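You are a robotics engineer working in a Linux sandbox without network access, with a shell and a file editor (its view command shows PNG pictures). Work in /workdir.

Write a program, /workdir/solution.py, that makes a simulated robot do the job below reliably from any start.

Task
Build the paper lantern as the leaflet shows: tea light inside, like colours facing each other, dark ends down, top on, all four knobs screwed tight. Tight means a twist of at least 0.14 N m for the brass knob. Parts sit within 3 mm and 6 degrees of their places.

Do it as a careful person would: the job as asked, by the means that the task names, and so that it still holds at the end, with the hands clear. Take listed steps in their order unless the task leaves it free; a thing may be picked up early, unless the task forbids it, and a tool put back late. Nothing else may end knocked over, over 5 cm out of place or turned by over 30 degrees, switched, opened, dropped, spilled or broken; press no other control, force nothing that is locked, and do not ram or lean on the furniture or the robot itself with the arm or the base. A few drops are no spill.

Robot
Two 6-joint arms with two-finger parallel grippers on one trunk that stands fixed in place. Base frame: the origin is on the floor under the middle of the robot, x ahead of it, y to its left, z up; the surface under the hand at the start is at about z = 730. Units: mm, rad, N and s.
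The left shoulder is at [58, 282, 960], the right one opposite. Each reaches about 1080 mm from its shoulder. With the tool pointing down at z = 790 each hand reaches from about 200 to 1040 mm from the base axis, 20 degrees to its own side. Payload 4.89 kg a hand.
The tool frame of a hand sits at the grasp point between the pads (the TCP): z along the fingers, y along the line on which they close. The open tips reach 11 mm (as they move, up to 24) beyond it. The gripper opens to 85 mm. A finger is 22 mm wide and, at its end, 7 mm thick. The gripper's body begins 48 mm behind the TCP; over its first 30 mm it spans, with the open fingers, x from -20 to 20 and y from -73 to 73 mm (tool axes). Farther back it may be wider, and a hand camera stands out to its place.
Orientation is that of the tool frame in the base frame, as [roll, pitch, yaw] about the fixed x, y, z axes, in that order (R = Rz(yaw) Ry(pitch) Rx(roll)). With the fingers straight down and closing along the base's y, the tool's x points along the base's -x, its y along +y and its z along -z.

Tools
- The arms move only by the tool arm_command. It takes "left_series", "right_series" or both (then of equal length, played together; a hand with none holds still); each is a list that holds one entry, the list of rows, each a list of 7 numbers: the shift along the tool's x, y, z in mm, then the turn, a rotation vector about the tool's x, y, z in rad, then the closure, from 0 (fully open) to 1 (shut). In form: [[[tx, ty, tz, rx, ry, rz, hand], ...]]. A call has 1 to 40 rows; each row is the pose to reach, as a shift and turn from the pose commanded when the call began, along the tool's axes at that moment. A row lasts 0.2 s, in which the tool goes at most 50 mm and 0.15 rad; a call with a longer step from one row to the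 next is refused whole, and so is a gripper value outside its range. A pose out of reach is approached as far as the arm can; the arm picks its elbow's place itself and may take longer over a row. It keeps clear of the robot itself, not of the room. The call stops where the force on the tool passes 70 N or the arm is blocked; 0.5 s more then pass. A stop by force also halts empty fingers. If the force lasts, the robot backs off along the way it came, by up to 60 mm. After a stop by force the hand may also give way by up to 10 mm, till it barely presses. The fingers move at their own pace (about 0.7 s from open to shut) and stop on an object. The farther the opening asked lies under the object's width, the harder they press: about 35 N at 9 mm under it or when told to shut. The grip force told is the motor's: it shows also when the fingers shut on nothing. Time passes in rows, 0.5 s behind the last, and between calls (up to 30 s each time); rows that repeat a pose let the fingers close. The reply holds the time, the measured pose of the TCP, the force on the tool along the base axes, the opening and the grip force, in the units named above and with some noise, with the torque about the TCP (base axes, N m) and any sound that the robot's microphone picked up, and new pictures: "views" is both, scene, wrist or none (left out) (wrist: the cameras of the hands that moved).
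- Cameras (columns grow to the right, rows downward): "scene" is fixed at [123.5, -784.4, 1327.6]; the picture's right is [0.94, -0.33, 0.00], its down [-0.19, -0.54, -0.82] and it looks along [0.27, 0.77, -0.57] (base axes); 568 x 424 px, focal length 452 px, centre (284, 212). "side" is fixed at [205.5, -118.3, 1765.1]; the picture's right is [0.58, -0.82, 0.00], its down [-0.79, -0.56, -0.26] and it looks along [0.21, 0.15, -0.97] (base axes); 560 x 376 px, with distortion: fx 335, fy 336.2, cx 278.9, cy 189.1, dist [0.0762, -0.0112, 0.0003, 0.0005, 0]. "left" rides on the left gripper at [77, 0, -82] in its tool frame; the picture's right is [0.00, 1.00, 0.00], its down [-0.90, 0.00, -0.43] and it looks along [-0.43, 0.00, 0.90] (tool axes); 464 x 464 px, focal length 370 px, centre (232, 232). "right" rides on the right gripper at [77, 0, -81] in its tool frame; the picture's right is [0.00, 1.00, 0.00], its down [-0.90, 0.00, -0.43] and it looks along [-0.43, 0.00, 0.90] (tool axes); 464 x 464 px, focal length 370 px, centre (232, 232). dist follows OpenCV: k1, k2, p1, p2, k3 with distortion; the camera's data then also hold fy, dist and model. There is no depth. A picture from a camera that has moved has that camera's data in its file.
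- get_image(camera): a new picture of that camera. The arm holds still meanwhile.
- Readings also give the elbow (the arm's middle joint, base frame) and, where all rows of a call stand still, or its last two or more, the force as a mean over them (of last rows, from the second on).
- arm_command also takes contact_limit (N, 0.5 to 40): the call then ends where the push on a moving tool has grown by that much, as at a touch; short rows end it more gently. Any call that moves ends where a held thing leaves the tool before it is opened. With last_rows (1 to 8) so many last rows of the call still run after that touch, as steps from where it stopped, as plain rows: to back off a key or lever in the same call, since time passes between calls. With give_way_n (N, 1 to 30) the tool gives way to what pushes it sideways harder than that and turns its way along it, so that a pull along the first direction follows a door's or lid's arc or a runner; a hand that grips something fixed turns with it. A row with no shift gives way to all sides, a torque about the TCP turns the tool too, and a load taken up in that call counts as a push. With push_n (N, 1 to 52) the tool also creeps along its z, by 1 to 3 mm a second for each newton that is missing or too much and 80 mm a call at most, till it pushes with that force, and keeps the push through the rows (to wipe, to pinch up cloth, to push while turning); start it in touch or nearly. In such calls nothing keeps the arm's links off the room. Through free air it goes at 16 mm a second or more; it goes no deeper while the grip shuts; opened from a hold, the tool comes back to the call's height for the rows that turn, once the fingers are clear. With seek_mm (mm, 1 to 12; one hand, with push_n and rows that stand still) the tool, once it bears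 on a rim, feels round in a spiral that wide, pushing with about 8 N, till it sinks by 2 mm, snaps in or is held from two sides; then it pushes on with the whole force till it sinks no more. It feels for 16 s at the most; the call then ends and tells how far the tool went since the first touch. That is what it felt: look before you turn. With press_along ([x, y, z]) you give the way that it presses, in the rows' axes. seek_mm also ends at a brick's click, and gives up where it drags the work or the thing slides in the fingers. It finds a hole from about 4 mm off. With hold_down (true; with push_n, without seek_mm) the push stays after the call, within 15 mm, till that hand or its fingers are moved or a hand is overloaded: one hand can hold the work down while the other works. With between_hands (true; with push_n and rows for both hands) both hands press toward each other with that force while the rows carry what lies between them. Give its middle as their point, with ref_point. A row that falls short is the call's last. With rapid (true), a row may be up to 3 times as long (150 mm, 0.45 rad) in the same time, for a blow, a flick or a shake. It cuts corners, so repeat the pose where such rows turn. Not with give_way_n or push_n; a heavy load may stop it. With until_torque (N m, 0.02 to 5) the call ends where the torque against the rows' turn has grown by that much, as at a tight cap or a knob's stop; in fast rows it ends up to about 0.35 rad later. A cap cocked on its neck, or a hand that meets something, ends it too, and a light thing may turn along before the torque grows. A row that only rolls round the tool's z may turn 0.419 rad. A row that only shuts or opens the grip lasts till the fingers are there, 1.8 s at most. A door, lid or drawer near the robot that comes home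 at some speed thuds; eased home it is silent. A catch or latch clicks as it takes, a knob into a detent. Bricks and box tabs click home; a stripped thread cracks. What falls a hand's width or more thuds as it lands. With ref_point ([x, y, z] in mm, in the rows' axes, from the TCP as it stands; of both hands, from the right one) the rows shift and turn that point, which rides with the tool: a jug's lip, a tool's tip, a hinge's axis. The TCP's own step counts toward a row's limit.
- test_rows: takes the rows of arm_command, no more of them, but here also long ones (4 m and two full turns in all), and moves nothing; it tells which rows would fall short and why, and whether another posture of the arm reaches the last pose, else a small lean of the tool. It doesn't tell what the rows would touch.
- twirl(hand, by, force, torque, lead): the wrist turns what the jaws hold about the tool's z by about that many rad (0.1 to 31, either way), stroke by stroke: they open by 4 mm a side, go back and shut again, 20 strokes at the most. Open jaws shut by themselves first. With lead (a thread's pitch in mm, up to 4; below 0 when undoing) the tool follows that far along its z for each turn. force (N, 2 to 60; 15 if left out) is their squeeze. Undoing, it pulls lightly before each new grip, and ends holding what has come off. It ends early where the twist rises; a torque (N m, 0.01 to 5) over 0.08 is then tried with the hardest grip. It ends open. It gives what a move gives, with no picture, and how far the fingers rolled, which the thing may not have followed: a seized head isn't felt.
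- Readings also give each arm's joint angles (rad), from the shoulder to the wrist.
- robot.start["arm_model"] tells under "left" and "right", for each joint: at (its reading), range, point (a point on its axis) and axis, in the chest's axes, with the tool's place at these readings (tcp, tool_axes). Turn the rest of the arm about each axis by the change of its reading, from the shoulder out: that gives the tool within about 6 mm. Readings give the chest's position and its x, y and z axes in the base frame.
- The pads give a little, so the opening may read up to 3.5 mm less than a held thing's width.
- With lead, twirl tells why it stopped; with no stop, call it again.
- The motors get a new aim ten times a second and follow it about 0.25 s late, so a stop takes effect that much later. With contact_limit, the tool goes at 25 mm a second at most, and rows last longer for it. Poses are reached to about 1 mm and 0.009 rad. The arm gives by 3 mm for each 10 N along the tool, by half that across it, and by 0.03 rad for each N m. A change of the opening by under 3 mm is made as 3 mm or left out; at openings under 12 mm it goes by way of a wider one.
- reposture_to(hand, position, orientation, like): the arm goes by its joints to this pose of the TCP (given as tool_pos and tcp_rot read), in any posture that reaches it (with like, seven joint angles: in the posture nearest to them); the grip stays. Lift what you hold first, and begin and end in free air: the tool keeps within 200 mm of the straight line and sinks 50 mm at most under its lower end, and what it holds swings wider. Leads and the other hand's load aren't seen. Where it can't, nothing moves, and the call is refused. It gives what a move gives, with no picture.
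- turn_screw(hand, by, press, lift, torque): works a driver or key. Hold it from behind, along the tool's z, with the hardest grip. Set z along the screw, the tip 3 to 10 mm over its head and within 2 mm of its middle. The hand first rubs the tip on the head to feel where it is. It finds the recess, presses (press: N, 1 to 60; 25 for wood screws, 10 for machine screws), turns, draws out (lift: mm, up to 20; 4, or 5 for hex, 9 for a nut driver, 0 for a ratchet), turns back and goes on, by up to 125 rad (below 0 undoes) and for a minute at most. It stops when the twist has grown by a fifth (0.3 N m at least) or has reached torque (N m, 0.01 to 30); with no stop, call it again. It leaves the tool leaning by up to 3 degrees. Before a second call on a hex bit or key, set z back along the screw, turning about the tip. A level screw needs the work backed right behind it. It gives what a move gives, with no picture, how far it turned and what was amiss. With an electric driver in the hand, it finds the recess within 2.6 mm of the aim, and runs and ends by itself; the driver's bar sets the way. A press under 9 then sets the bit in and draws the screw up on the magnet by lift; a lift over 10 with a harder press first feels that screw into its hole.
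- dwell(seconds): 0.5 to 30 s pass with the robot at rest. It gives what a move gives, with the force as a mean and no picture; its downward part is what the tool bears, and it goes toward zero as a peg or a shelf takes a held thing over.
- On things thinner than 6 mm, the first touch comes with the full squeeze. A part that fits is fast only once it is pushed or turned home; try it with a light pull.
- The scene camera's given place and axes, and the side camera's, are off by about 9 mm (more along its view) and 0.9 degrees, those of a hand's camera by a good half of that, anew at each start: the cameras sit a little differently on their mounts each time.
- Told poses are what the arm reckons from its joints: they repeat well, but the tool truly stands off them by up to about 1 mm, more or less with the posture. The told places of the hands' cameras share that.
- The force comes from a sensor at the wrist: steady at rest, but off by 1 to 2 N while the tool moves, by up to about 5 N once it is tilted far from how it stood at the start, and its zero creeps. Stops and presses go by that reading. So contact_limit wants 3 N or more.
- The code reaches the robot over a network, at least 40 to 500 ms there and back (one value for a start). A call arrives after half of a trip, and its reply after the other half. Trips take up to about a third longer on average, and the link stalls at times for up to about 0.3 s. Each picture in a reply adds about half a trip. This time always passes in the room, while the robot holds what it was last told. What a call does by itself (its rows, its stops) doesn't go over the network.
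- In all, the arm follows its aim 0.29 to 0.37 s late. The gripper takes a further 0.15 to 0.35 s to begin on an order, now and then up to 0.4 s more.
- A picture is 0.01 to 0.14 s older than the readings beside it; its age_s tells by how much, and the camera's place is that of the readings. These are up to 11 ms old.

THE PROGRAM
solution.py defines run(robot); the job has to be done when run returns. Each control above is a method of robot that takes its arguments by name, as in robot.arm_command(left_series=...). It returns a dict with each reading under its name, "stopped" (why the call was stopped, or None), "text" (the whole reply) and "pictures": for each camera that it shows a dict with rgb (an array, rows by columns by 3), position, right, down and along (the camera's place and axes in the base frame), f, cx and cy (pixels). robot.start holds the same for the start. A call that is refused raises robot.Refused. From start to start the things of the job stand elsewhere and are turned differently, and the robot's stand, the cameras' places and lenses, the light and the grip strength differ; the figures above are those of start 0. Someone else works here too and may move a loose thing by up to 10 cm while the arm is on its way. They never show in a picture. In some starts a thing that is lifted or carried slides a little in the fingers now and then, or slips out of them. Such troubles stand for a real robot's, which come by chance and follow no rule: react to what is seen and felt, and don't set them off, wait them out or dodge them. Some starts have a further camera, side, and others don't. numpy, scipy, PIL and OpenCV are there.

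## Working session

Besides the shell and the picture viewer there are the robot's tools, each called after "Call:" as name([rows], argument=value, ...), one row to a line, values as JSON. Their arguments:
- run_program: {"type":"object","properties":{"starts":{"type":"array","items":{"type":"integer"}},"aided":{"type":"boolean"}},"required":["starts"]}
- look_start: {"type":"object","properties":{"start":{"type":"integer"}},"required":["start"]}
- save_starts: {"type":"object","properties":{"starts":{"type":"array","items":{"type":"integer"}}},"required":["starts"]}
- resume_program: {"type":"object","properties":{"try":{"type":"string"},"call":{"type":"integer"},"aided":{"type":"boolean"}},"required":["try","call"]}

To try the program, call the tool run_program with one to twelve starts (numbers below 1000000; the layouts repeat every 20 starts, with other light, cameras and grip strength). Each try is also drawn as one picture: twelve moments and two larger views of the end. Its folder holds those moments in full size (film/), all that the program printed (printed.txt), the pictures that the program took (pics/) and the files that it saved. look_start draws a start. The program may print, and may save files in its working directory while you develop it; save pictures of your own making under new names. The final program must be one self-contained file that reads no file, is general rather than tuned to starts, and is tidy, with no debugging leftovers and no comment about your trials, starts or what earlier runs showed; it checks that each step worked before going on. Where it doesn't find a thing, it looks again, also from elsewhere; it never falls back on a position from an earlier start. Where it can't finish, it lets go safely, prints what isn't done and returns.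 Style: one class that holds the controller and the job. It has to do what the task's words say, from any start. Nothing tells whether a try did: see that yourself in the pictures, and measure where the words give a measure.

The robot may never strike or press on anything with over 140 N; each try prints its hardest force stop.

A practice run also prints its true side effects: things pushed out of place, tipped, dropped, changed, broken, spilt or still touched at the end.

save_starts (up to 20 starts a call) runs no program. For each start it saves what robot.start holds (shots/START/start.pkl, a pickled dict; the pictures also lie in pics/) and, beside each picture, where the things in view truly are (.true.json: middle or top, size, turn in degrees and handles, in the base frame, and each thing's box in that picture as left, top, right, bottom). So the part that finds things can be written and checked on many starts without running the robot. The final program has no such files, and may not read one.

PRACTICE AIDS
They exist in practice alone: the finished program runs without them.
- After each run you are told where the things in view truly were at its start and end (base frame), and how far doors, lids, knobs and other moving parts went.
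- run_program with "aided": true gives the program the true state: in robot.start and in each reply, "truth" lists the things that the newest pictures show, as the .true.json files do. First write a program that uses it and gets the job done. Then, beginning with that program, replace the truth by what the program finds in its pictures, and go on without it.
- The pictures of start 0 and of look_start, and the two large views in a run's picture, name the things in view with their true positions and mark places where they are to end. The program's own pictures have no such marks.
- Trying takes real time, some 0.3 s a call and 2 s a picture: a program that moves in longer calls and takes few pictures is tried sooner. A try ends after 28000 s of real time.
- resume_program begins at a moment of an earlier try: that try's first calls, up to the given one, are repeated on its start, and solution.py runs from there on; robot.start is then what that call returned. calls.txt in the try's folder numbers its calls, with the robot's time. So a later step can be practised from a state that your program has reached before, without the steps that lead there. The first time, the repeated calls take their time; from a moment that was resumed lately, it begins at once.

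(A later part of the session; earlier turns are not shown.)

```bash
cd /workdir && sed -n 355,412p solution.py; echo ......; sed -n 700,1080p solution.py
```

```text
    """The two links that lead from the forearm to the hand; side is 1 for the left arm and -1 for the right one."""
    frame = shift(*apply(tool, (0, 0, -242)))
    x, y = frame[:2, 3] - (60, 420 * side)
    across = spin(z=np.arctan2(y, x) + side * np.arcsin(134 / max(np.hypot(x, y), 134)))[:3, 1]
    inward = unit(np.cross(across, tool[:3, 2]))
    frame[:3, :3] = np.column_stack([inward, across, np.cross(inward, across)])
    return frame, np.array([block(100, 45, -45, 45, (55, 0)), block(45, 110, -45, 45, (100, 70 * side))])


def bite_room(tool, width, depth):
    """How far the finger tips may reach past a point that lies depth above a floor."""
    slant = np.abs(tool[2, :3])
    return (depth - 1.5 - FINGER_HALF_WIDTH * slant[0] - (width / 2 + 16) * slant[1]) / slant[2]


def setback(part, bite):
    """The shift from a part's waist to the TCP, so that the finger tips reach at most bite past the waist."""
    return shift(z=-max(part.grip - part.waist, tip_depth(part.width) - bite))


def clearance(frame, blocks, points):
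    """The least distance, up to 15 mm, from the blocks to the points."""
    local = apply(inverse(frame), points)
    near = np.all((local > blocks.min(axis=(0, 1)) - 15) & (local < blocks.max(axis=(0, 1)) + 15), axis=1)
    return min(gap(shift(), blocks, local[near]), 15.0)

# -------------------------------------------------------------------------------------- vision

# Brightness and two colour differences; colour counts more, since shadows hardly change it.
OPPONENT = np.array([[0.3, 0.5, 0.2], [1.2, -1.2, 0.0], [0.45, 0.45, -0.9]], np.float32)


def camera_pose(picture):
    frame = shift(*picture["position"])
    axes = np.column_stack([picture["right"], picture["down"], picture["along"]])
    frame[:3, :3] = Rotation.from_matrix(axes).as_matrix()
    return frame


def make_shot(picture, tool, opening, mount):
    """A hand camera's picture with its pose and the blocks of the fingers in front of it."""
    rgb = np.asarray(picture["rgb"], np.float32)
    return Record(rgb=rgb, image=cv2.GaussianBlur(rgb @ OPPONENT.T, (0, 0), 0.6), tool=tool, camera=tool @ mount,
                  f=picture["f"], centre=np.array([picture["cx"], picture["cy"]]) - 0.5,
                  screens=[(tool, finger_blocks(opening))])


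def project(shot, points):
    local = apply(inverse(shot.camera), points)
    return shot.centre + shot.f * local[..., :2] / np.maximum(local[..., 2:], 1.0)


def on_plane(shot, pixels, z):
    """Where the rays through these pixels meet the level plane at height z."""
    flat = (np.asarray(pixels, float) - shot.centre) / shot.f
    rays = np.concatenate([flat, np.ones_like(flat[..., :1])], -1) @ shot.camera[:3, :3].T
    eye = shot.camera[:3, 3]
    return eye + rays * (z - eye[2]) / np.minimum(rays[..., 2:], -1e-3)
......
    return np.sum((facing > 0.4) * facing * (over - down) / (over + down + faint)) / (0.25 * len(points))


def dark_foot(shot, part, frame):
    """How much more the middle of a part's foot shows something dark than that of its head: a bore, a flame."""
    patch, score = level_grid((0, 0), part.width / 7, 1, 0).reshape(-1, 3), 0.0
    for end, sign in ((frame, 1), (turned_over(part, frame), -1)):
        if end[:3, 2] @ unit(shot.camera[:3, 3] - end[:3, 3]) < -0.25:
            shades = sample(shot.image, project(shot, apply(end, patch)))[:, 0]
            score += sign * (part.shade - shades.min() / np.percentile(shades, 75))
    return score


def knob_pose(shots, middle, screens):
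    """The pose of the knob that several close pictures show near middle, on whichever face it rests."""
    def likeness(frame, bore=0):
        return np.mean([flute_score(shot, frame) + bore * dark_foot(shot, KNOB, frame) for shot in shots])

    spots = [min(brass_spots(shot, middle[2]), key=lambda spot: length(spot - middle), default=None) for shot in shots]
    seen = [(shot, spot) for shot, spot in zip(shots, spots) if spot is not None and length(spot - middle) < 20]
    if len(seen) > 1:
        middle = crossing(*zip(*seen))
    frames = [shift(*middle) @ spin(y=tilt) @ shift(z=-KNOB.waist) for tilt in (0, np.pi)]
    for tilt in KNOB.resting_tilts:
        turned = [shift(*middle) @ spin(z=k * np.pi / 24) @ spin(y=tilt) @ shift(z=-KNOB.waist) for k in range(48)]
        turned.sort(key=lambda frame: -likeness(frame))
        frames += [turned[0], next(frame for frame in turned if frame[:2, 2] @ turned[0][:2, 2] < 0)]
    fits = [settle(shots, KNOB, frame, screens) for frame in frames]
    return max(fits, key=lambda result: result.support + likeness(result.frame, 1)).frame


def colour_at(shot, points, screens=()):
    """The median colour of those of the points that are in view."""
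    seen = points[visible(shot, points, screens)]
    return np.median(sample(shot.rgb, project(shot, seen)), axis=0) if len(seen) else np.full(3, np.nan)


def panel_tint(shot, frame, screens):
    """How much greener than blue a panel's face is: more for orange than for pink."""
    side = 1.3 * np.sign(apply(inverse(frame), shot.camera[:3, 3])[1])
    face = [(x, side, z) for x in range(-36, 37, 6) for z in range(50, 99, 6)]
    red, green, blue = colour_at(shot, apply(frame, face), screens)
    return (green - blue) / red


def panel_offsets(shot, frame):
    """How far an upright held panel is off along its head, or else downward, by where its bright head ends."""
    places = np.arange(-60, -30, 0.1)
    line = project(shot, apply(frame, [[(x, y, PANEL_HEIGHT) for x in places] for y in (-0.4, 0, 0.4)]))
    light = cv2.GaussianBlur(sample(shot.image, line)[..., 0].mean(0)[None], (0, 0), 2)[0]
    end = places[5 + np.argmax(light[10:] - light[:-10])]
    eye = apply(inverse(frame), shot.camera[:3, 3])
    return end + 44, (end + 44) * (PANEL_HEIGHT - eye[2]) / (end - eye[0])


def along_ray(shot, part, frame, rise):
    """The pose that is higher by rise, and in which the part's head stays in its place in the picture."""
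    ray = apply(frame, (0, 0, part.height)) - shot.camera[:3, 3]
    return shift(*(ray * rise / ray[2])) @ frame


def settle(shots, part, frame, screens=()):
    """Fits a loose part that stands or lies about as in frame."""
    if part is KNOB and not stands(frame):
        return fit(shots, part, frame, [1, 1, 1, 0.06, 0.04, 0], 3.5, screens, part.waist)
    if not stands(frame):
        return fit(shots, part, frame, [2, 2, 2, 0.04, 0.04, 0.1 * (part.period > 0)], 5.5, screens, part.height / 2)
    if part.name == PANEL.name:
        rack = [(frame, np.array([block(55, 20, 0, RACK_HEIGHT - BOARD_HEIGHT)]))]
        return fit(shots, part, frame, [2, 2, 0.1, 0.02, 0, 0.03], 5.5, [*rack, *screens], part.height)
    return fit(shots, part, frame, [3, 3, 1, 0, 0, 0.05 * (part.period > 0)], 8, screens)


def examine(shots, part, frame, screens=()):
    """A loose part's pose from several pictures, given how it looked in the first one."""
    rises = (0, BOARD_HEIGHT, -BOARD_HEIGHT) if stands(frame) and part is not PANEL else (0,)
    fits = [settle(shots, part, along_ray(shots[0], part, frame, rise), screens) for rise in rises]
    return max(fits, key=lambda result: result.support + 0.1 * (result is fits[0]))


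# ------------------------------------------------------------------------ finding a fallen part

def render(shot, table, boxes):
    """For each pixel, the depth of what is known to be there, its number (0 for the table, then the
    boxes) and the axis of the face that shows."""
    eye = shot.camera[:3, 3]
    pixels = np.stack(np.indices(shot.rgb.shape[:2])[::-1], -1)
    rays = np.dstack([(pixels - shot.centre) / shot.f, np.ones(pixels.shape[:2])]) @ shot.camera[:3, :3].T
    depth = (table - eye[2]) / np.minimum(rays[..., 2], -1e-3)
    number, face = np.zeros((2, *depth.shape), np.float32)
    for k, (frame, bounds) in enumerate(boxes, 1):
        corners = project(shot, apply(frame, list(product(*bounds.T))))[:, ::-1].clip(0, depth.shape).astype(int)
        area = tuple(slice(low, high + 1) for low, high in zip(corners.min(0), corners.max(0)))
        ends = (bounds - apply(inverse(frame), eye))[:, None, None] / (rays[area] @ frame[:3, :3] + 1e-9)
        enter, leave = ends.min(0).max(-1), ends.max(0).min(-1)
        hit = (enter < leave) & (leave > 0) & (enter < depth[area])
        depth[area][hit], number[area][hit], face[area][hit] = enter[hit], k, ends.min(0).argmax(-1)[hit]
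    return depth, number, face


def evidence(shot, table, solids):
    """What a picture shows besides the known solids: its other edges, and how strange each pixel of a
    plain surface looks, from -1 to 1."""
    boxes = [(frame, bounds) for frame, blocks in [*shot.screens, *solids] for bounds in blocks]
    depth, number, face = render(shot, table, boxes)
    seams = cv2.morphologyEx(3 * number + face, cv2.MORPH_GRADIENT, np.ones((6, 6))) > 0
    edges = edge_directions(shot.image, 0.05) * ~seams
    light = shot.image[..., 0] + 15
    hue = shot.image[..., 1:] / light[..., None]
    grain = cv2.GaussianBlur(np.abs(edges), (0, 0), 2)
    strange = np.zeros(light.shape)
    for k in np.unique(number).astype(int):
        own = (number == k) & ~seams
        if own.any() and (k == 0 or 30 < np.ptp(boxes[k - 1][1], axis=0)[:2].min() < 300):
            usual = np.median(hue[own & (hue[..., 0] <= np.median(hue[own][:, 0]))], axis=0)
            signs = [(length(hue[own] - usual) - 0.12) / 0.15, (grain[own] - 0.2) / 0.2,
                     (light[own] / np.percentile(light[own], 80) - 1.15) / 0.2]
            strange[own] = 2 * np.max(signs, axis=0).clip(0, 1) - 1
    return Record(shot=shot, depth=np.float32(depth), maps=np.float32(np.dstack([strange, edges.real, edges.imag])))


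def read_off(view, maps, local):
    """The maps' values at points in the camera's frame; zero where a known thing hides them."""
    pixels = np.float32(view.shot.centre + view.shot.f * local[..., :2] / local[..., 2:])
    values = cv2.remap(np.dstack([maps, view.depth]), pixels, None, cv2.INTER_NEAREST)
    return np.moveaxis(values[..., :3], 2, 0) * (local[..., 2] < values[..., 3] + 3)


def facets(part, count=90):
    """About count points on a part's blocks, with outward normals as long as each one's share of the surface."""
    sizes = np.ptp(part.solids[0][1], axis=1)
    area, rows = 2 * np.sum(sizes * np.roll(sizes, 1, axis=1)), []
    for (low, high), axis, side in product(part.solids[0][1], range(3), (0, 1)):
        counts = np.where(np.arange(3) == axis, 1, np.ceil((high - low) * np.sqrt(count / area))).astype(int)
        shares = (np.indices(counts).reshape(3, -1).T + 0.5) / counts
        shares[:, axis] = side
        normal = np.eye(3)[axis] * (2 * side - 1) * np.prod((high - low) / counts) / (high - low)[axis] / area
        rows.append(np.hstack([low + shares * (high - low), np.tile(normal, (len(shares), 1))]))
    return np.vstack(rows)


def likelihood(views, part, frames, blur):
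    """How well each of many poses of a part covers what is strange and runs along the other edges."""
    faces = facets(part)
    rows = np.float32(np.vstack([faces, part.edges[::len(part.edges) // 70 + 1]]))
    total = 0
    for view in views:
        local = np.float32(inverse(view.shot.camera) @ frames)[:, :3].swapaxes(1, 2)
        points, ways = rows[:, :3] @ local[:, :3] + local[:, 3:], rows[:, 3:] @ local[:, :3]
        strange, real, imaginary = read_off(view, cv2.GaussianBlur(view.maps, (0, 0), blur), points)
        facing = np.maximum(-np.einsum("nki,nki->nk", ways, points) / points[..., 2], 0)
        u, v = (ways[..., k] - points[..., k] * ways[..., 2] / points[..., 2] for k in (0, 1))
        along = (real * (v * v - u * u) - imaginary * 2 * u * v) / (u * u + v * v + 1e-3)
        total += 4 * (facing * strange)[:, :len(faces)].sum(1) + np.hypot(1, blur / 1.5) * along[:, len(faces):].mean(1)
    return total / len(views)


def likely_poses(views, part, table, near, radius):
    """Unlike poses in which a part may lie near a place, the likeliest first: a swarm climbs the likelihood."""
    random, middle = np.random.default_rng(int(views[0].depth.sum())), shift(z=part.height / 2)
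    corners = apply(inverse(middle), skin(part.solids, 200))
    levers = np.array([length(np.delete(corners, k, axis=1)).max() for k in range(3)])

    def stirred(frames, size):
        steps = random.normal(0, size, (len(frames), 6)) * (random.random((len(frames), 6)) < 0.6)
        frames = frames.copy()
        frames[:, :3, :3] = frames[:, :3, :3] @ Rotation.from_rotvec(steps[:, 3:] / levers).as_matrix()
        frames[:, :3, 3] += steps[:, :3]
        frames[:, 2, 3] = np.maximum(frames[:, 2, 3], table - np.min(frames[:, 2, :3] @ corners.T, axis=1))
        return frames

    def unlike(frames, scores, cell, count):
        order = np.argsort(-scores)
        cells = np.round(np.hstack([frames[order, :3, 3], np.abs(frames[order, :3, 2]) * 36]) / cell)
        return order[np.sort(np.unique(cells, axis=0, return_index=True)[1])[:count]]

    grid = np.vstack([level_grid(near, radius, 8, table + z) for z in range(4, 190, 8)])
    odds = np.exp(8 * np.mean([read_off(view, cv2.blur(view.maps, (9, 9)), apply(inverse(view.shot.camera), grid))[0]
                               for view in views], axis=0)).ravel()
    frames = np.tile(np.eye(4), (12000, 1, 1))
    frames[:, :3, 3] = random.choice(grid.reshape(-1, 3), len(frames), p=odds / odds.sum())
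    quaternions = random.normal(size=(len(frames), 4))
    quaternions[::4, :2] = 0  # every fourth pose starts upright
    frames[:, :3, :3] = Rotation.from_quat(quaternions).as_matrix()
    frames = stirred(frames, levers.max() / 4)
    for blur, count, rounds in ((6, 1500, 15), (4, 600, 20), (2.5, 250, 30), (1.2, 100, 40)):
        scores = likelihood(views, part, frames @ inverse(middle), blur)
        kept = unlike(frames, scores, 12, count)
        frames, scores = frames[kept], scores[kept]
        for _ in range(rounds):
            tried = stirred(frames, 1.3 * blur)
            rated = likelihood(views, part, tried @ inverse(middle), blur)
            frames[rated > scores], scores = tried[rated > scores], np.maximum(rated, scores)
    return frames[unlike(frames, scores, 6, 10)] @ inverse(middle)


def paleness(shot, frame, screens):
    """How much paler a picture shows a panel toward its head, weighted by how much of it shows."""
    side = 1.3 * np.sign(apply(inverse(frame), shot.camera[:3, 3])[1])
    face = np.array([(x, side, z) for x in range(-38, 39, 4) for z in range(6, 99, 4)])
    face = face[visible(shot, apply(frame, face), screens)]
    if len(face) < 20:
        return 0.0
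    red, green, _ = sample(shot.rgb, project(shot, apply(frame, face))).T
    facing = abs(frame[:3, 1] @ unit(shot.camera[:3, 3] - frame[:3, 3]))
    return facing * np.sum((face[:, 2] - face[:, 2].mean()) * green / (red + 1)) / 1000


def head_first(shots, part, frame, screens):
    """The pose or the one turned over, whichever puts the part's head where the pictures show it."""
    def signs(frame):
        if part is PANEL:
            return sum(paleness(shot, frame, screens) for shot in shots)
        return -sum(dark_foot(shot, part, frame) for shot in shots) if part is LIGHT else frame[2, 2]

    return frame if part is TOP else max(frame, turned_over(part, frame), key=signs)


def find_fallen(shots, part, table, before, solids):
    """The fit of a part that lies anyhow among the known solids, within 200 mm of its pose before."""
    def refined(frame):
        return fit(shots, part, frame, [3, 3, 3, 0.06, 0.06, 0.15 * (part.period > 0)], 8, solids, part.height / 2)

    def merit(result):
        return likelihood(views, part, result.frame[None], 1.2)[0] + 2 * result.support

    views = [evidence(shot, table, solids) for shot in shots]
    frames = [before, *likely_poses(views, part, table, middle_of(part, before), 200)]
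    fits = sorted(map(refined, frames), key=merit)[-3:]
    best = max([*fits, *(refined(result.frame) for result in fits)], key=merit)
    best.frame = head_first(shots, part, best.frame, solids)
    return best


def find_again(shots, part, frame, screens):
    """The pose of a large thing that may have been moved on the table; the old one if it doesn't show."""
    shot = max(shots, key=lambda shot: len(edges_in_view(shot, part, frame)))
    hits = search(shot, part, frame[2, 3], frame[:3, 3], 120, yaw_of(frame), 0.5, 2)
    fits = [fit(shots, part, guess, [3, 3, 0, 0, 0, 0.04], 5.5, screens) for guess in [frame, *(h.frame for h in hits)]]
    best = max(fits, key=lambda result: result.count)
    return best.frame if best.support > 0.55 and best.count > 150 else frame


def table_front(shot, lantern):
    """The x of the table's front edge: the first long line before the lantern. It is nearer if none shows."""
    grid = level_grid(lantern[:2, 3] - (200, 0), 90, 2, lantern[2, 3])
    strength = cv2.dilate(edge_field(shot, grid).real.copy(), np.ones((1, 5))).mean(axis=0)
    lines = grid[0, :-5][strength[:-5] > 0.6, 0]
    return lines.max() if len(lines) else grid[0, -1, 0]


# -------------------------------------------------------------------------- ways to take a part

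SPARE = 18.0
PINCH_OPENING, TIPPING_OPENING, WALL_GAP = PANEL.width + SPARE, 40.0, 6.0


def within_wrist(tool):
    return tool[2, 2] < -0.6 and abs(hand_yaw(tool)) < 2.4


def strain(tool):
    """The cost of a tool pose for being far from straight down with the camera on the robot's side."""
    return 3 * (1 + tool[2, 2]) + abs(tool[2, 1]) + 0.13 * abs(hand_yaw(tool))


def rest_pose(part, held):
    """The tool's pose over the place on which a part stands, or else lies, that has this pose in the tool's frame."""
    if part is PANEL:
        frames = [shift(z=PANEL_SPANS[k % 2]) @ inverse(panel_edges(shift())[k]) for k in (0, 1, 3, 2)]
    else:
        frames = [shift(), *(shift(z=part.width / 2) @ spin(y=tilt) @ shift(z=-part.waist) for tilt in (1.57, -1.57))]
    return next((tool for tool in frames @ inverse(held) if tool[2, 2] < -0.65), None)


def next_grip(part, held):
    """The grip that follows when a part has been put down. A lying part is taken leaning toward its head. A panel
    on an edge is taken by the middle of its head, or else by a corner nearer to it."""
    rest = rest_pose(part, held)
    frame = rest @ held
    if part is not PANEL:
        lean = pose(apply(frame, (0, 0, part.waist)), np.cross((0, 0, np.pi / 4), frame[:3, 2]))
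        return lean @ hand_down(0, 0, part.grip - part.waist, hand_yaw(rest))
    if stands(frame):
        return frame @ shift(z=PANEL.grip) @ spin(y=np.pi)
    side = 1 if frame[0, 2] > -0.5 else -1
    width, height = PANEL_SPANS[::1 if abs(frame[2, 2]) < 0.5 else -1]
    return shift(side * width / 2, 0, height) @ spin(y=side * np.pi / 4) @ shift(z=-14) @ spin(y=np.pi)


def grasps(part, frame, ground):
    """Ways to take a part across its waist. A knob may also be taken anyhow, like a ball, to move it."""
    variants = [(frame, 0, False)]
    if part is POST:
        variants.append((turned_over(part, frame), 0, False))
    if part is KNOB:
        variants += [(shift(*middle_of(part, frame)) @ shift(z=-part.waist), aside, True) for aside in (0, -4, 4)]
    floor = max(ground, skin(solids_of(part, frame), 200)[:, 2].min() - 3 * (part is KNOB and not stands(frame)))
    rolls = np.arange(24) * np.pi / 12
    skews = np.abs(wrap(rolls, part.period)) if part.period else np.zeros(24)
    usable = skews < (0.55 if part is POST and not stands(frame) else 0.01)
    leans = [0] if part in (PANEL, TOP) else np.arange(-9, 10) * np.pi / 12
    for (place, aside, anyhow), (roll, skew), lean in product(variants, zip(rolls[usable], skews[usable]), leans):
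        held = spin(y=np.pi - lean) @ shift(-aside, 0, -part.waist)
        tool, rest = place @ spin(z=roll) @ inverse(held), rest_pose(part, held)
        if within_wrist(tool):
            room = min(bite_room(tool, part.width, tool[2, 3] - floor), bite_room(rest, part.width, rest[2, 3]))
            detours = 3 if anyhow else 2 if abs(lean) > 0.9 else int(lean != 0)
            cost = strain(tool) + 3 * detours + lean ** 2 / 4 + skew + abs(aside) / 8
            full = [room] if room > (-3 if part is POST else 0.5) else []
            shallow = [2.0] if room > 4 and part in (POST, KNOB) else []
            for bite in full + shallow:
                yield Record(frame=place @ spin(z=roll), tool=tool @ setback(part, bite), direct=not detours,
                             cost=cost + 1.5 * (bite < room))


def pinches(frame, ground):
    """Ways to pinch an edge of a fallen panel. Where the hand can't get in line with the panel, one finger
    goes under the edge, and the panel turns with the fingers as they close."""
    corners = np.vstack([list(product(*bounds.T)) for bounds in hand_blocks(PINCH_OPENING)])
    choices = (0, -28, 28), (0, -0.3, 0.3, -0.6, 0.6), (0, -0.4, 0.4), (0, np.pi), (24, 12, 8)
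    for (k, edge), along, tilt, lean, turn, depth in product(enumerate(panel_edges(frame)), *choices):
        hinge = edge @ shift(along) @ spin(x=tilt)
        tips = hinge @ shift(0, -7 * tilt, 0) @ spin(y=lean) @ shift(z=-depth) @ spin(z=turn) @ spin(y=np.pi)
        tool = tips @ shift(z=-tip_depth(PINCH_OPENING))
        if within_wrist(tool) and depth * abs(tilt) < 8 and apply(tool, corners)[:, 2].min() > ground:
            cost = strain(tool) + 2 * abs(tilt) + abs(lean) + abs(along) / 80 - depth / 24 + 0.3 * min(k, 4 - k)
            yield Record(frame=hinge @ shift(-along) @ inverse(edge) @ frame, tool=tool, direct=False, cost=cost)


def tips_at(point, opening):
    """Ways to put the finger tips at a point from above."""
    for yaw, lean in product(np.arange(-9, 10) * np.pi / 12, (0, -0.45, 0.45)):
        heel = hand_down(*point, yaw, lean)
        tool = heel @ shift(FINGER_HALF_WIDTH * np.sign(lean), 0, -tip_depth(opening))
        yield Record(heel=heel, tool=tool, opening=opening, cost=strain(tool) + abs(lean))


def presses(part, frame, turn):
    """Ways to press both finger tips on a flat thing; to turn it, they have to be far apart."""
    blocks = part.solids[0][1][-1 if part is RACK else 0]
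    others = ([0], (0, -26, 26)) if part is PANEL else ((-67, -22, 22, 67), [0])
    for opening, spot in product((76, 50, 0), product((0, -22, 22), *others)):
        point = apply(frame, blocks.mean(axis=0) + spot)
        for way in tips_at((*point[:2], apply(frame, blocks)[:, 2].max()), opening):
            tips = apply(way.heel, [(0, side * (opening / 2 + 3.5), 1) for side in (-1, 1)])
            if all(gap(frame, blocks[None], [tip]) < 2 for tip in tips):
                way.cost += length(spot) / 40 + (0.1 + turn) * (76 - opening) / 20
                yield way


def shoves(part, frame, heading, table):
    """Ways to set the shut fingers down behind a part, on the table or on a thing, to push it along heading."""
    axes = upright(*middle_of(part, frame)[:2], table, np.arctan2(heading[1], heading[0]))
    points = apply(inverse(axes), skin(solids_of(part, frame), 2))
    for aside, level in product((0, -18, 18, -36, 36), (0, BOARD_HEIGHT, BASE_HEIGHT, RACK_HEIGHT)):
        x, y, z = (points[np.abs(points[:, 1] - aside) < 14] - (0, aside, level)).T
        rear = x - np.sqrt(14 ** 2 - y ** 2)
        if len(x) > 20 and z[rear < rear.min() + 3].max() > (3 if level else 0):
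            for way in tips_at(apply(axes, (rear.min() - 3, aside, level + 1)), 0):
                way.cost += abs(aside) / 15 + level / 20
                yield way


def tipping(span, side):
    """Tool poses that tip up a flat panel and bring the fingers round its edge, and the panel's move. They are
    given in a frame at the foot of a wall that the panel touches, with x pointing away from the wall.

    The narrow side of one finger lifts the edge by friction, pushing a little all the while. The other
    finger, now lower, takes the edge over, raises it, and turns its pad to it."""
    half, tip = TIPPING_OPENING / 2, tip_depth(TIPPING_OPENING)
    first, second = (-FINGER_HALF_WIDTH, side * (half + 4.5), -tip), (-FINGER_HALF_WIDTH, -side * half, 14 - tip)

    def hand(angle, push, y, yaw, roll, contact):
        place = shift(span * np.cos(angle) - push, side * y, span * np.sin(angle))
        return place @ spin(z=-side * yaw) @ spin(x=-side * roll) @ spin(y=np.pi) @ shift(*contact)

    heights = np.arange(0, 0.34 * span, 2.0)
    angles, pushes = np.arcsin(heights / span), np.interp(heights, (0, 12, 36), (2.5, 7.3, 12.1))
    poses = [hand(angle, push, -half, 0.07, min(z / 60, 0.33), first)
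             for angle, push, z in zip(angles, pushes, heights)]
```

```bash
cd /workdir && sed -n 1080,1560p solution.py
```

```text
             for angle, push, z in zip(angles, pushes, heights)]
    poses += [hand(angle, pushes[-1] + 0.5, half + 2, -0.07, 0.33 + 0.25 * (angle - angles[-1]), second)
              for angle in np.linspace(angles[-1], 0.8, 9)]
    poses += [hand(0.8 + 0.15 * share, pushes[-1] + 0.5, (half + 2) * (1 - share), share * np.pi / 2,
                   min(0.45 + 0.6 * share, 0.6), second) for share in np.linspace(0.1, 1, 10)]
    move = shift(-pushes[-1]) @ spin(y=0.45 - np.pi / 2)
    edge = move @ shift(span) @ spin(y=np.pi / 2) @ spin(z=-side * np.pi / 2)
    poses += [edge @ shift(0, -side * y, z) @ spin(y=np.pi) for y, z in ((half - 1, 6), (half - 1, -10), (0, -10))]
    return np.array(poses), move


def slide_ways(frame, solids, front, back):
    """The ways in which a panel can be slid over the table from its pose, avoiding the solids as far as it can.
    Gives a function that tells the cost of the way to a level pose (x toward head or foot) and the way's moves."""
    cell, turns, middle = 5.0, 12, middle_of(PANEL, frame)
    level = frame[:3, 2] if abs(frame[2, 2]) < abs(frame[2, 0]) else np.cross(frame[:3, 0], (0, 0, 1))
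    start = upright(*middle[:2], 0, np.arctan2(level[1], level[0]))
    grid, lowest = level_grid(middle, 420, cell, 0), skin(solids_of(PANEL, frame), 200)[:, 2].min()
    blocked = np.float32((grid[..., 0] < front - 18) | (grid[..., 0] > back))
    for place, bounds in [(place, bounds) for place, blocks in solids for bounds in blocks]:
        corners = apply(place, list(product(*bounds.T)))
        hull = cv2.convexHull(np.int32((corners[:, :2] - grid[0, 0, :2]) / cell * 16))
        size = np.ptp(corners, axis=0)
        weight = 0.03 if corners[:, 2].max() < lowest + 3 else 8 if size[2] > 60 or size.max() < 40 else 1
        blocked = np.maximum(blocked, cv2.fillConvexPoly(0 * blocked, hull, weight, shift=4))
    costs = []
    for k in range(turns):
        local = apply(spin(z=-yaw_of(start) - k * np.pi / turns), level_grid((0, 0), 90, cell, 0))[..., :2]
        beyond = np.max(np.abs(local) - np.divide(PANEL_SPANS, 2), axis=-1)
        costs.append(1 + cv2.filter2D(blocked, -1, np.float32(np.exp(-np.maximum(beyond + 4, 0) / 3))).clip(0))
    costs, nodes = np.array(costs), np.arange(turns * blocked.size).reshape(turns, *blocked.shape)
    costs[:, [0, -1]] = costs[:, :, [0, -1]] = 1e6
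    steps = [(0, 0, 1), (0, 1, 0), (0, 1, 1), (0, 1, -1), (1, 0, 0)]
    weights = [(costs + np.roll(costs, step, (0, 1, 2))) * cell / 2 * length(np.multiply(step, (3, 1, 1)))
               for step in steps]
    ends = np.tile(nodes.ravel(), len(steps)), np.ravel([np.roll(nodes, step, (0, 1, 2)) for step in steps])
    origin = nodes[0, len(grid) // 2, len(grid) // 2]
    totals, before = dijkstra(sparse.csr_matrix((np.ravel(weights), ends)), False, origin, True)

    def way_to(goal):
        column, row = np.round((goal[:2, 3] - grid[0, 0, :2]) / cell).astype(int).clip(0, len(grid) - 1)
        chain = [nodes[round((yaw_of(goal) - yaw_of(start)) * turns / np.pi) % turns, row, column]]
        while chain[-1] != origin:
            chain.append(before[chain[-1]])
        ks, rows, columns = np.unravel_index(chain[::-1], nodes.shape)
        yaws = np.unwrap([*(yaw_of(start) + ks * np.pi / turns), yaw_of(goal)], period=np.pi)
        places = [*grid[rows, columns, :2], goal[:2, 3]]
        return totals[chain[0]], np.array([upright(*at, 0, yaw) for at, yaw in zip(places, yaws)]) @ inverse(start)

    return way_to


def wall_sites(frame, walls, way_to):
    """Places where a panel can lie flat before a side of one of the walls, with the ways there."""
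    for wall, k, span in product(walls, range(4), PANEL_SPANS):
        half = wall.part.solids[0][1][0, 1, :2]
        side = wall.frame @ spin(z=k * np.pi / 2) @ shift(half[k % 2])
        reach = half[1 - k % 2] - 35
        for along in np.clip([apply(inverse(side), middle_of(PANEL, frame))[1], 0, -30, 30], -reach, reach):
            foot = side @ shift(0, along)
            cost, moves = way_to(foot @ upright(WALL_GAP + span / 2, 0, 0, np.pi / 2 * (span != PANEL_HEIGHT)))
            yield Record(wall=(wall.part.name, k), foot=foot, span=span, moves=moves, cost=cost + 2 * abs(along))


def straight(way, distance):
    """Level moves in steps of 5 mm."""
    return np.array([shift(*(unit(way[:2]) * along)) for along in np.arange(0, distance + 1, 5)])


def ways_down(frame, fixed, movable, front):
    """Straight slides that take a tilted panel off what it rests on. They end at the fixed points and shove the
    movable ones as little as they can. A cost of 100 is that of staying."""
    def meeting(move, points):
        across, rise, along = apply(inverse(move @ frame @ shift(z=PANEL_HEIGHT / 2)), points).T
        beyond = np.maximum(np.abs(across) - PANEL_SPANS[1] / 2, np.abs(along) - PANEL_SPANS[0] / 2)
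        return np.any((beyond < -2) & (np.abs(rise * np.sign(frame[2, 1]) - 6) < 3.5)), np.sum(beyond < 2)

    def overlap(move):
        return meeting(move, fixed)[1] + meeting(move, movable)[1]

    def possible(move):
        return not meeting(move, fixed)[0] and middle_of(PANEL, move @ frame)[0] > front + 35

    for k, way in enumerate(circle(1, 0, count=24)[:, :3]):
        moves = list(takewhile(possible, straight(way, 150)))
        knocks = np.cumsum([meeting(move, movable)[0] for move in moves])
        costs = [100 * overlap(move) / max(overlap(shift()), 1) + 12 * knocks[n] + n for n, move in enumerate(moves)]
        if len(costs) > 1:
            yield Record(number=k, moves=straight(way, 5 * np.argmin(costs[1:]) + 15), cost=min(costs[1:]))


def ways_out(part, frame, points):
    """Short straight slides that take a part away from the points, the best first."""
    ways = [straight(way, 45) for way in circle(1, 0)[:, :3]]
    return sorted(ways, key=lambda moves: -sum(gap(move @ frame, part.solids[0][1], points) for move in moves[::3]))


# -------------------------------------------------------------------------------------- the job

class Trouble(Exception):
    """Something didn't work out; it may be tried again."""


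class OutOfReach(Trouble):
    """This hand can't do it; the other one may."""


class LanternBuilder:
    """The controller of both arms, and the job. One hand works at a time; the other one is parked."""

    PARKED = {"left": hand_down(480, 450, 1080), "right": hand_down(480, -450, 1080)}
    OUTLOOKS = [(x, y) for x in (420, 620) for y in (0, -220, 220, -420, 420)]
    HOVER = 45.0
    SLIDE = 22.0
    SEATED = 2.5
    TRIES = 12
    HANDLINGS = 45
    TIGHT = 0.2

    def __init__(self, robot):
        self.robot = robot
        self.reply = robot.start
        self.arms = {hand: Record(hand=hand, aim=self.tool(hand), closure=0.0, table=TABLE_HEIGHT,
                                  mount=inverse(self.tool(hand)) @ camera_pose(robot.start["pictures"][hand]))
                     for hand in HANDS}
        self.arm = self.arms["right"]
        self.held = None
        self.lost = None
        self.lantern = upright(500, 0, TABLE_HEIGHT)
        self.built = [(BASE, shift())]
        self.things = []
        self.slots = dict.fromkeys(range(len(RACK_SLOTS)))
        self.front, self.back = 0.0, np.inf
        self.uses = Counter()
        self.tried_grasps = []
        self.homes = {}

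    # ---------------------------------------------------------------------------------- moving

    def tool(self, hand=None):
        hand = hand or self.arm.hand
        frame = shift(*self.reply[hand + "_tool_pos"])
        frame[:3, :3] = Rotation.from_euler("xyz", self.reply[hand + "_tcp_rot"]).as_matrix()
        return frame

    def opening(self):
        return self.reply[self.arm.hand + "_grip_width"]

    def series(self, frames):
        changes = [inverse(self.arm.aim) @ frame for frame in frames]
        rows = [[*map(float, change[:3, 3]), *map(float, turn_of(change)), self.arm.closure] for change in changes]
        return {self.arm.hand + "_series": [rows]}

    def drive(self, *goals, step=45.0, rest=0, **options):
        """Moves the tool in straight lines through the goals. Tells whether it got to the last one."""
        frames = []
        for start, goal in zip([self.arm.aim, *goals], goals):
            change = inverse(start) @ goal
            count = int(np.ceil(max(length(change[:3, 3]) / step, length(turn_of(change)) / 0.14, 1)))
            frames += [start @ pose(change[:3, 3] * share, turn_of(change) * share)
                       for share in np.arange(1, count + 1) / count]
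        frames += frames[-1:] * rest
        for first in range(0, len(frames), 40):
            chunk = frames[first:first + 40]
            self.reply = self.robot.arm_command(**self.series(chunk), **options)
            stopped = self.reply["stopped"] or ""
            arrived = not stopped and "out of reach" not in self.reply["text"]
            # The commanded pose isn't told; in free air the measured one scatters around it.
            share = 1.0 if not arrived else 0.0 if options else 0.25
            miss = inverse(chunk[-1]) @ self.tool()
            self.arm.aim = chunk[-1] @ pose(share * miss[:3, 3], share * turn_of(miss))
            if self.held and ("left the tool" in stopped or self.opening() < self.held.part.width / 2):
                raise Trouble(f"the {self.let_go().name} slipped out of the fingers")
            if not arrived:
                return False
        return True

    def feel(self, goal, limit, step=1.0):
        """Moves gently and stops at a touch. Tells whether the way was free."""
        return self.drive(goal, step=step, contact_limit=limit)

    def grip(self, opening):
        self.arm.closure = float(np.clip(1 - opening / FULL_OPENING, 0, 1))
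        self.drive(self.arm.aim, rest=2)

    def let_go(self):
        """Notes that the held part has left the hand, and where. Gives the part."""
        part, self.lost, self.held = self.held.part, self.tool() @ self.held.frame, None
        return part

    def load(self, tool):
        return solids_of(self.held.part, tool @ self.held.frame) if self.held else []

    def body(self, tool, opening):
        return [(tool, hand_blocks(opening)), wrist_solid(tool, self.own_side())]

    def room(self, tool, opening, points):
        return min(clearance(*solid, points) for solid in self.body(tool, opening))

    def scenery(self, but=None):
        """The solids of the lantern and of the loose things."""
        things = [thing for thing in self.things if thing is not but]
        return [*self.lantern_solids(), *(solid for thing in things for solid in solids_of(thing.part, thing.frame))]

    def lantern_solids(self, frame=None):
        return solids_of(assembly(self.built), self.lantern if frame is None else frame)

    def crossing_height(self, start, goal):
        """The TCP height at which the hand and its load get across between two poses, however they turn."""
        hand = np.vstack([skin([*self.body(tool, self.opening()), *self.load(tool)], 60) - tool[:3, 3]
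                          for tool in (start, goal)])
        points = np.vstack([skin(self.scenery(), 30), (*start[:2, 3], self.arm.table + HANDLE_HEIGHT)])
        way, offsets = (goal - start)[:2, 3], points[:, :2] - start[:2, 3]
        away = length(offsets - np.outer(np.clip(offsets @ way / (way @ way + 1e-6), 0, 1), way))
        below = away[:, None] < length(hand[:, :2]) + 30
        return np.max(points[:, 2:] - hand[:, 2], where=below, initial=0) + self.SLIDE

    def route(self, goal):
        """Up, across and down."""
        start = self.arm.aim
        height = max(self.crossing_height(start, goal), start[2, 3], goal[2, 3])
        up, over = at_height(start, height), at_height(goal, height)
        return [up, halfway(up, over), over, goal]

    def can_reach(self, goal, *onward):
        return "every row is in reach" in self.robot.test_rows(**self.series([*self.route(goal), *onward]))["text"]

    def travel(self, goal):
        if not self.drive(*self.route(goal), rest=2) and (self.reply["stopped"] or apart(self.tool(), goal) > 15):
            raise Trouble("the arm was stopped on its way")

    def park(self):
        self.travel(self.PARKED[self.arm.hand])

    def use(self, hand):
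        if hand != self.arm.hand:
            self.park()
            self.arm = self.arms[hand]
            self.lantern = at_height(self.lantern, self.arm.table)

    # ---------------------------------------------------------------------------------- seeing

    def shoot(self):
        picture = self.robot.get_image(camera=self.arm.hand)["pictures"][self.arm.hand]
        return make_shot(picture, self.tool(), self.opening(), self.arm.mount)

    def look(self, target, height, yaw=0.0, lean=CAMERA_LEAN):
        """A picture of target with the camera this high over the table, and with the lean nearest to
        the given one that the arm reaches."""
        for change in (0, -0.2, 0.2, -0.45, 0.4, -0.7):
            distance = (self.arm.table + height - target[2]) / np.cos(lean + change - CAMERA_LEAN)
            tool = viewpoint(target, distance, yaw, lean + change)
            if self.can_reach(tool):
                self.travel(tool)
                return self.shoot()
        raise OutOfReach("the camera doesn't reach the place")

    def look_around(self, target, distance, count, but=None):
        """Pictures of target from sides as different as there is room for, from about this far."""
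        self.arm.closure = 0.0
        points, screens = self.obstacles(target), self.scenery(but)
        options = []
        for more in (1, 1.3, 1.7, 2.2):
            for lean in (0, 0.45, -0.3, 0.8):
                for yaw in np.arange(-3, 4) * 0.7:
                    tool = viewpoint(target, distance * more, yaw, lean)
                    eye = apply(tool, CAMERA_PLACE)
                    cost = more + 0.4 * abs(lean) + 0.03 * abs(yaw) + 2 * hidden(eye, target[None], screens)[0]
                    options.append(Record(tool=tool, way=unit(eye - target), cost=cost))
        shots, ways = [], []
        while options and len(shots) < count:
            option = min(options, key=lambda o: o.cost - 1.5 * min([0.7, *(length(o.way - way) for way in ways)]))
            options.remove(option)
            if self.room(option.tool, FULL_OPENING, points) > 12 and self.can_reach(option.tool):
                self.travel(option.tool)
                shots.append(self.shoot())
                ways.append(option.way)
        if len(shots) < 2:
            raise OutOfReach("the camera doesn't reach the place")
        return shots

    def outlooks(self, near):
        """Places all over this hand's part of the table, beginning with near."""
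        places = sorted(self.OUTLOOKS, key=lambda place: length(np.subtract(place, near[:2])))
        return [np.array((x, y, self.arm.table)) for x, y in [near[:2], *places] if y * self.own_side() > -250]

    def survey(self, near):
        """Pictures of the table from high up."""
        if not self.held:
            self.arm.closure = 0.0
        for place in self.outlooks(near):
            with suppress(Trouble):
                yield self.look(place, 465)

    def own_side(self):
        return 1 if self.arm.hand == "left" else -1

    def beside_lantern(self):
        return self.lantern[:3, 3] + (0, 225 * self.own_side(), 0)

    def scan(self, shot, part, z, **options):
        """The fits of a level part anywhere in a picture, the best first."""
        middle = on_plane(shot, shot.centre, z)
        return find(shot, part, z, middle, 0.65 * length(middle - shot.camera[:3, 3]), **options)

    def calibrate(self):
        """Finds the base, and from several views of it the camera's true mount and the table's height."""
        for shot in self.survey(self.lantern[:3, 3]):
            rough = find_base(shot, on_plane(shot, shot.centre, TABLE_HEIGHT), 280)
            if rough is not None:
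                break
        else:
            raise Trouble("the base wasn't found")
        self.lantern, shots, frames = at_height(rough, TABLE_HEIGHT), [], []
        for yaw, lean, y, height in ((0, CAMERA_LEAN, 0, 340), (1.5, 0, 0, 312), (0, 0, 70, 312),
                                     (0, -0.3, 0, 275), (0, 0, -70, 312), (-1.5, 0, 0, 312)):
            shots.append(self.look(self.lantern[:3, 3] + (0, y, 50), height, yaw, lean))
            frames.append(find_base(shots[-1], rough[:3, 3], 35, yaw_of(rough), 0.08))
            if frames[-1] is None:
                raise Trouble("the base was lost from view")
        mount_fix, base, supports = solve_mount(shots, frames)
        if min(supports) < 0.65:
            raise Trouble("the views of the base disagree")
        self.arm.mount, self.arm.table, self.lantern = self.arm.mount @ mount_fix, base[2, 3], base

    def sight_lantern(self, shot):
        """Refines the lantern's pose. Tells whether it is about where it was."""
        screens = self.load(shot.tool)
        whole = fit([shot], assembly(self.built), self.lantern, [3, 3, 0, 0, 0, 0.03], 8, screens)
        if whole.support < 0.5:
            return False
        screens += self.lantern_solids(whole.frame)[1:]
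        self.lantern = fit([shot], BASE, whole.frame, [0.5, 0.5, 0, 0, 0, 0.006], 2.5, screens).frame
        return True

    def find_lantern(self):
        for shot in self.survey(self.lantern[:3, 3]):
            fits = self.scan(shot, assembly(self.built), self.arm.table, yaw=yaw_of(self.lantern),
                             screens=self.load(shot.tool))
            if fits and fits[0].support > 0.55:
                self.lantern = upright(*fits[0].frame[:2, 3], self.arm.table, yaw_of(fits[0].frame))
                return
        raise Trouble("the lantern wasn't found")

    def spot_rack(self, shot):
        """The rack's pose if the picture shows it. A find may be off by a slot, so its neighbours are tried too."""
        rack, guesses = rack_with(self.slots), [thing.frame for thing in self.known(RACK)]
        finds = self.scan(shot, rack, self.arm.table, yaw=yaw_of(guesses[0]) if guesses else -np.pi / 2)
        guesses += [found.frame @ shift(y=k * SLOT_PITCH) for found in finds[:2] for k in (0, -1, 1)]
        fits = [fit([shot], rack, at_height(guess, self.arm.table), [3, 3, 0.3, 0, 0, 0.05], 5.5) for guess in guesses]
        best = max(fits, key=lambda result: result.count, default=None)
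        if not best or best.support < 0.68 or best.count < 0.5 * len(rack.marks):
            return None
        self.things = [thing for thing in self.things if thing.part is not RACK] + [loose(RACK, best.frame)]
        return best.frame

    def read_rack(self):
        """Finds the rack and tells its panels' colours apart, in a view that shows their like faces."""
        sightings = map(self.spot_rack, self.survey(self.beside_lantern()))
        rack = next((rack for rack in sightings if rack is not None), None)
        if rack is None:
            raise Trouble("the panel rack wasn't found")
        shot = self.look(rack[:3, 3] + (0, 0, 80), 340, wrap(yaw_of(rack) + np.pi / 2, np.pi), -0.05)
        rack = self.spot_rack(shot)
        if rack is None or min(settle([shot], head_of(PANEL), rack @ slot).support for slot in RACK_SLOTS) < 0.45:
            raise Trouble("the panels aren't all in view")
        screens = solids_of(rack_with(self.slots), rack)
        tints = np.array([panel_tint(shot, rack @ slot, screens) for slot in RACK_SLOTS])
        if not np.diff(np.sort(tints))[1] > 0.03 or np.isnan(tints).any():
            raise Trouble("the panels' colours aren't clear")
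        self.slots = dict(enumerate(np.where(tints > np.median(tints), "orange", "pink")))
        self.note(shot, PANEL)

    def spot(self, shot, part):
        """The loose parts of one kind that a picture shows standing, or any knobs."""
        table = self.arm.table
        if part is KNOB:
            frames = [shift(*middle) @ shift(z=-KNOB.waist) for middle in brass_spots(shot, table + KNOB.waist)]
        elif part is PANEL:
            rack = self.spot_rack(shot)
            return [] if rack is None else [loose(PANEL, rack @ RACK_SLOTS[slot], colour, slot=slot)
                                            for slot, colour in self.slots.items()]
        else:
            fits = self.scan(shot, part, table + BOARD_HEIGHT * (part in (LIGHT, POST)), count=4 + 12 * (part is POST))
            frames = [result.frame for result in fits if result.support > 0.6 and result.count > 0.4 * len(part.marks)]
        things = []
        for frame in frames:
            if part is not HOLDER:
                frame = along_ray(shot, part, frame, self.ground(frame[:3, 3]) - frame[2, 3])
            if self.in_view(shot, part, frame) and all(length((frame - t.frame)[:3, 3]) > 15 for t in things):
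                things.append(loose(part, frame))
        return things

    def ground(self, point):
        """The height of the table at a point, or of the holder's board."""
        on_board = any(gap(thing.frame, HOLDER.solids[0][1], [(*point[:2], self.arm.table)]) < 2
                       for thing in self.known(HOLDER))
        return self.arm.table + BOARD_HEIGHT * on_board

    def in_view(self, shot, part, frame):
        """Whether a place is in the picture, beside the lantern and not hidden by it."""
        tall = BASE_HEIGHT if len(self.built) < 3 else WALL_HEIGHT + 30
        return visible(shot, middle_of(part, frame)[None], [(self.lantern, np.array([block(68, 68, -5, tall)]))], 15)[0]

    def note(self, shot, part):
        """Brings the list of loose things up to date for one kind of part; gives those that were seen."""
        seen = self.spot(shot, part)
        self.things = seen + [thing for thing in self.things if thing.part is not part or not (
            self.in_view(shot, part, thing.frame) or any(length((thing.frame - s.frame)[:3, 3]) < 15 for s in seen))]
        return seen

    def note_bounds(self):
        """Notes the top, which is the farthest part, and the table's front edge."""
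        if not any(self.note(shot, TOP) for shot in self.survey(self.lantern[:3, 3] + (170, 0, 0))):
            raise Trouble("the top wasn't found")
        self.back = max(self.known(TOP)[0].frame[0, 3], self.lantern[0, 3]) + 90
        self.front = table_front(self.look(self.lantern[:3, 3] - (150, 0, 0), 400, 0, 0.1), self.lantern)

    def take_stock(self):
        """Notes the holder and what stands on it and around it."""
        for shot in self.survey(self.beside_lantern()):
            for part in (HOLDER, LIGHT, POST, KNOB):
                self.note(shot, part)
            holders, posts = self.known(HOLDER), self.known(POST)
            if holders and posts:
                if apply(inverse(holders[0].frame), posts[0].frame[:3, 3])[1] < 0:
                    holders[0].frame = holders[0].frame @ spin(z=np.pi)
                return
        raise Trouble("the holder with the posts wasn't found")

    def known(self, part, colour=None):
        things = [thing for thing in self.things if thing.part is part and thing.colour == colour]
        return sorted(things, key=lambda thing: length((thing.frame - self.lantern)[:2, 3]))

    def refresh(self, shots):
        """Follows the large things, with what stands on them, to where the pictures show them."""
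        self.lantern = find_again(shots, assembly(self.built), self.lantern, ())
        for thing in [thing for thing in self.things if thing.part in LARGE]:
            before, thing.frame = thing.frame, find_again(shots, thing.part, thing.frame, self.scenery(thing))
            for rider in self.things:
                if rider.part not in LARGE and gap(before, thing.part.solids[0][1], [rider.frame[:3, 3]]) < 3:
                    rider.frame = thing.frame @ inverse(before) @ rider.frame

    def hunt(self, step, before, distance):
        """Seeks a step's part around its pose before, however it lies. Gives it with the pictures, or None."""
        part, table = step.part, self.arm.table
        self.things = [thing for thing in self.things if not thing.fallen]
        shots = self.look_around(np.append(middle_of(part, before)[:2], table + 20), distance, 4)
        self.refresh(shots)
        self.homes = {thing.part: thing.frame for thing in self.things if thing.part in (RACK, HOLDER)} | self.homes
        room = [block(500, 900, 0, 400, (self.back + 500, 0)), block(500, 900, -5, 1, (self.front - 500, 0))]
        seen = find_fallen(shots, part, table, before, [*self.scenery(), (shift(z=table), np.array(room))])
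        if seen.support < 0.63:
            return None
        self.things.append(loose(part, seen.frame, step.colour, fallen=True))
        self.lost = seen.frame
        return self.things[-1], shots

    def look_up(self, step):
        """Seeks a step's part where one was noted, and then all over. Gives it with a picture, or None."""
        survey = self.survey(self.arm.aim[:3, 3])
        for _ in range(20):
            things = self.known(step.part, step.colour)
            if not things:
                shot = next(survey, None)
                if shot is None:
                    break
                self.note(shot, step.part)
                continue
            head = apply(things[0].frame, (0, 0, step.part.height))
            self.things.remove(things[0])
            with suppress(OutOfReach):
                shot = self.look(head, max(head[2] - self.arm.table + 255, 325))
                for thing in self.note(shot, step.part):
                    if thing.colour == step.colour and length(thing.frame[:2, 3] - head[:2]) < 25:
                        return thing, [shot]
        return None

    def locate(self, step):
        found = self.lost is not None and (self.hunt(step, self.lost, 380) or self.hunt(step, self.lost, 290))
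        if not found:
```

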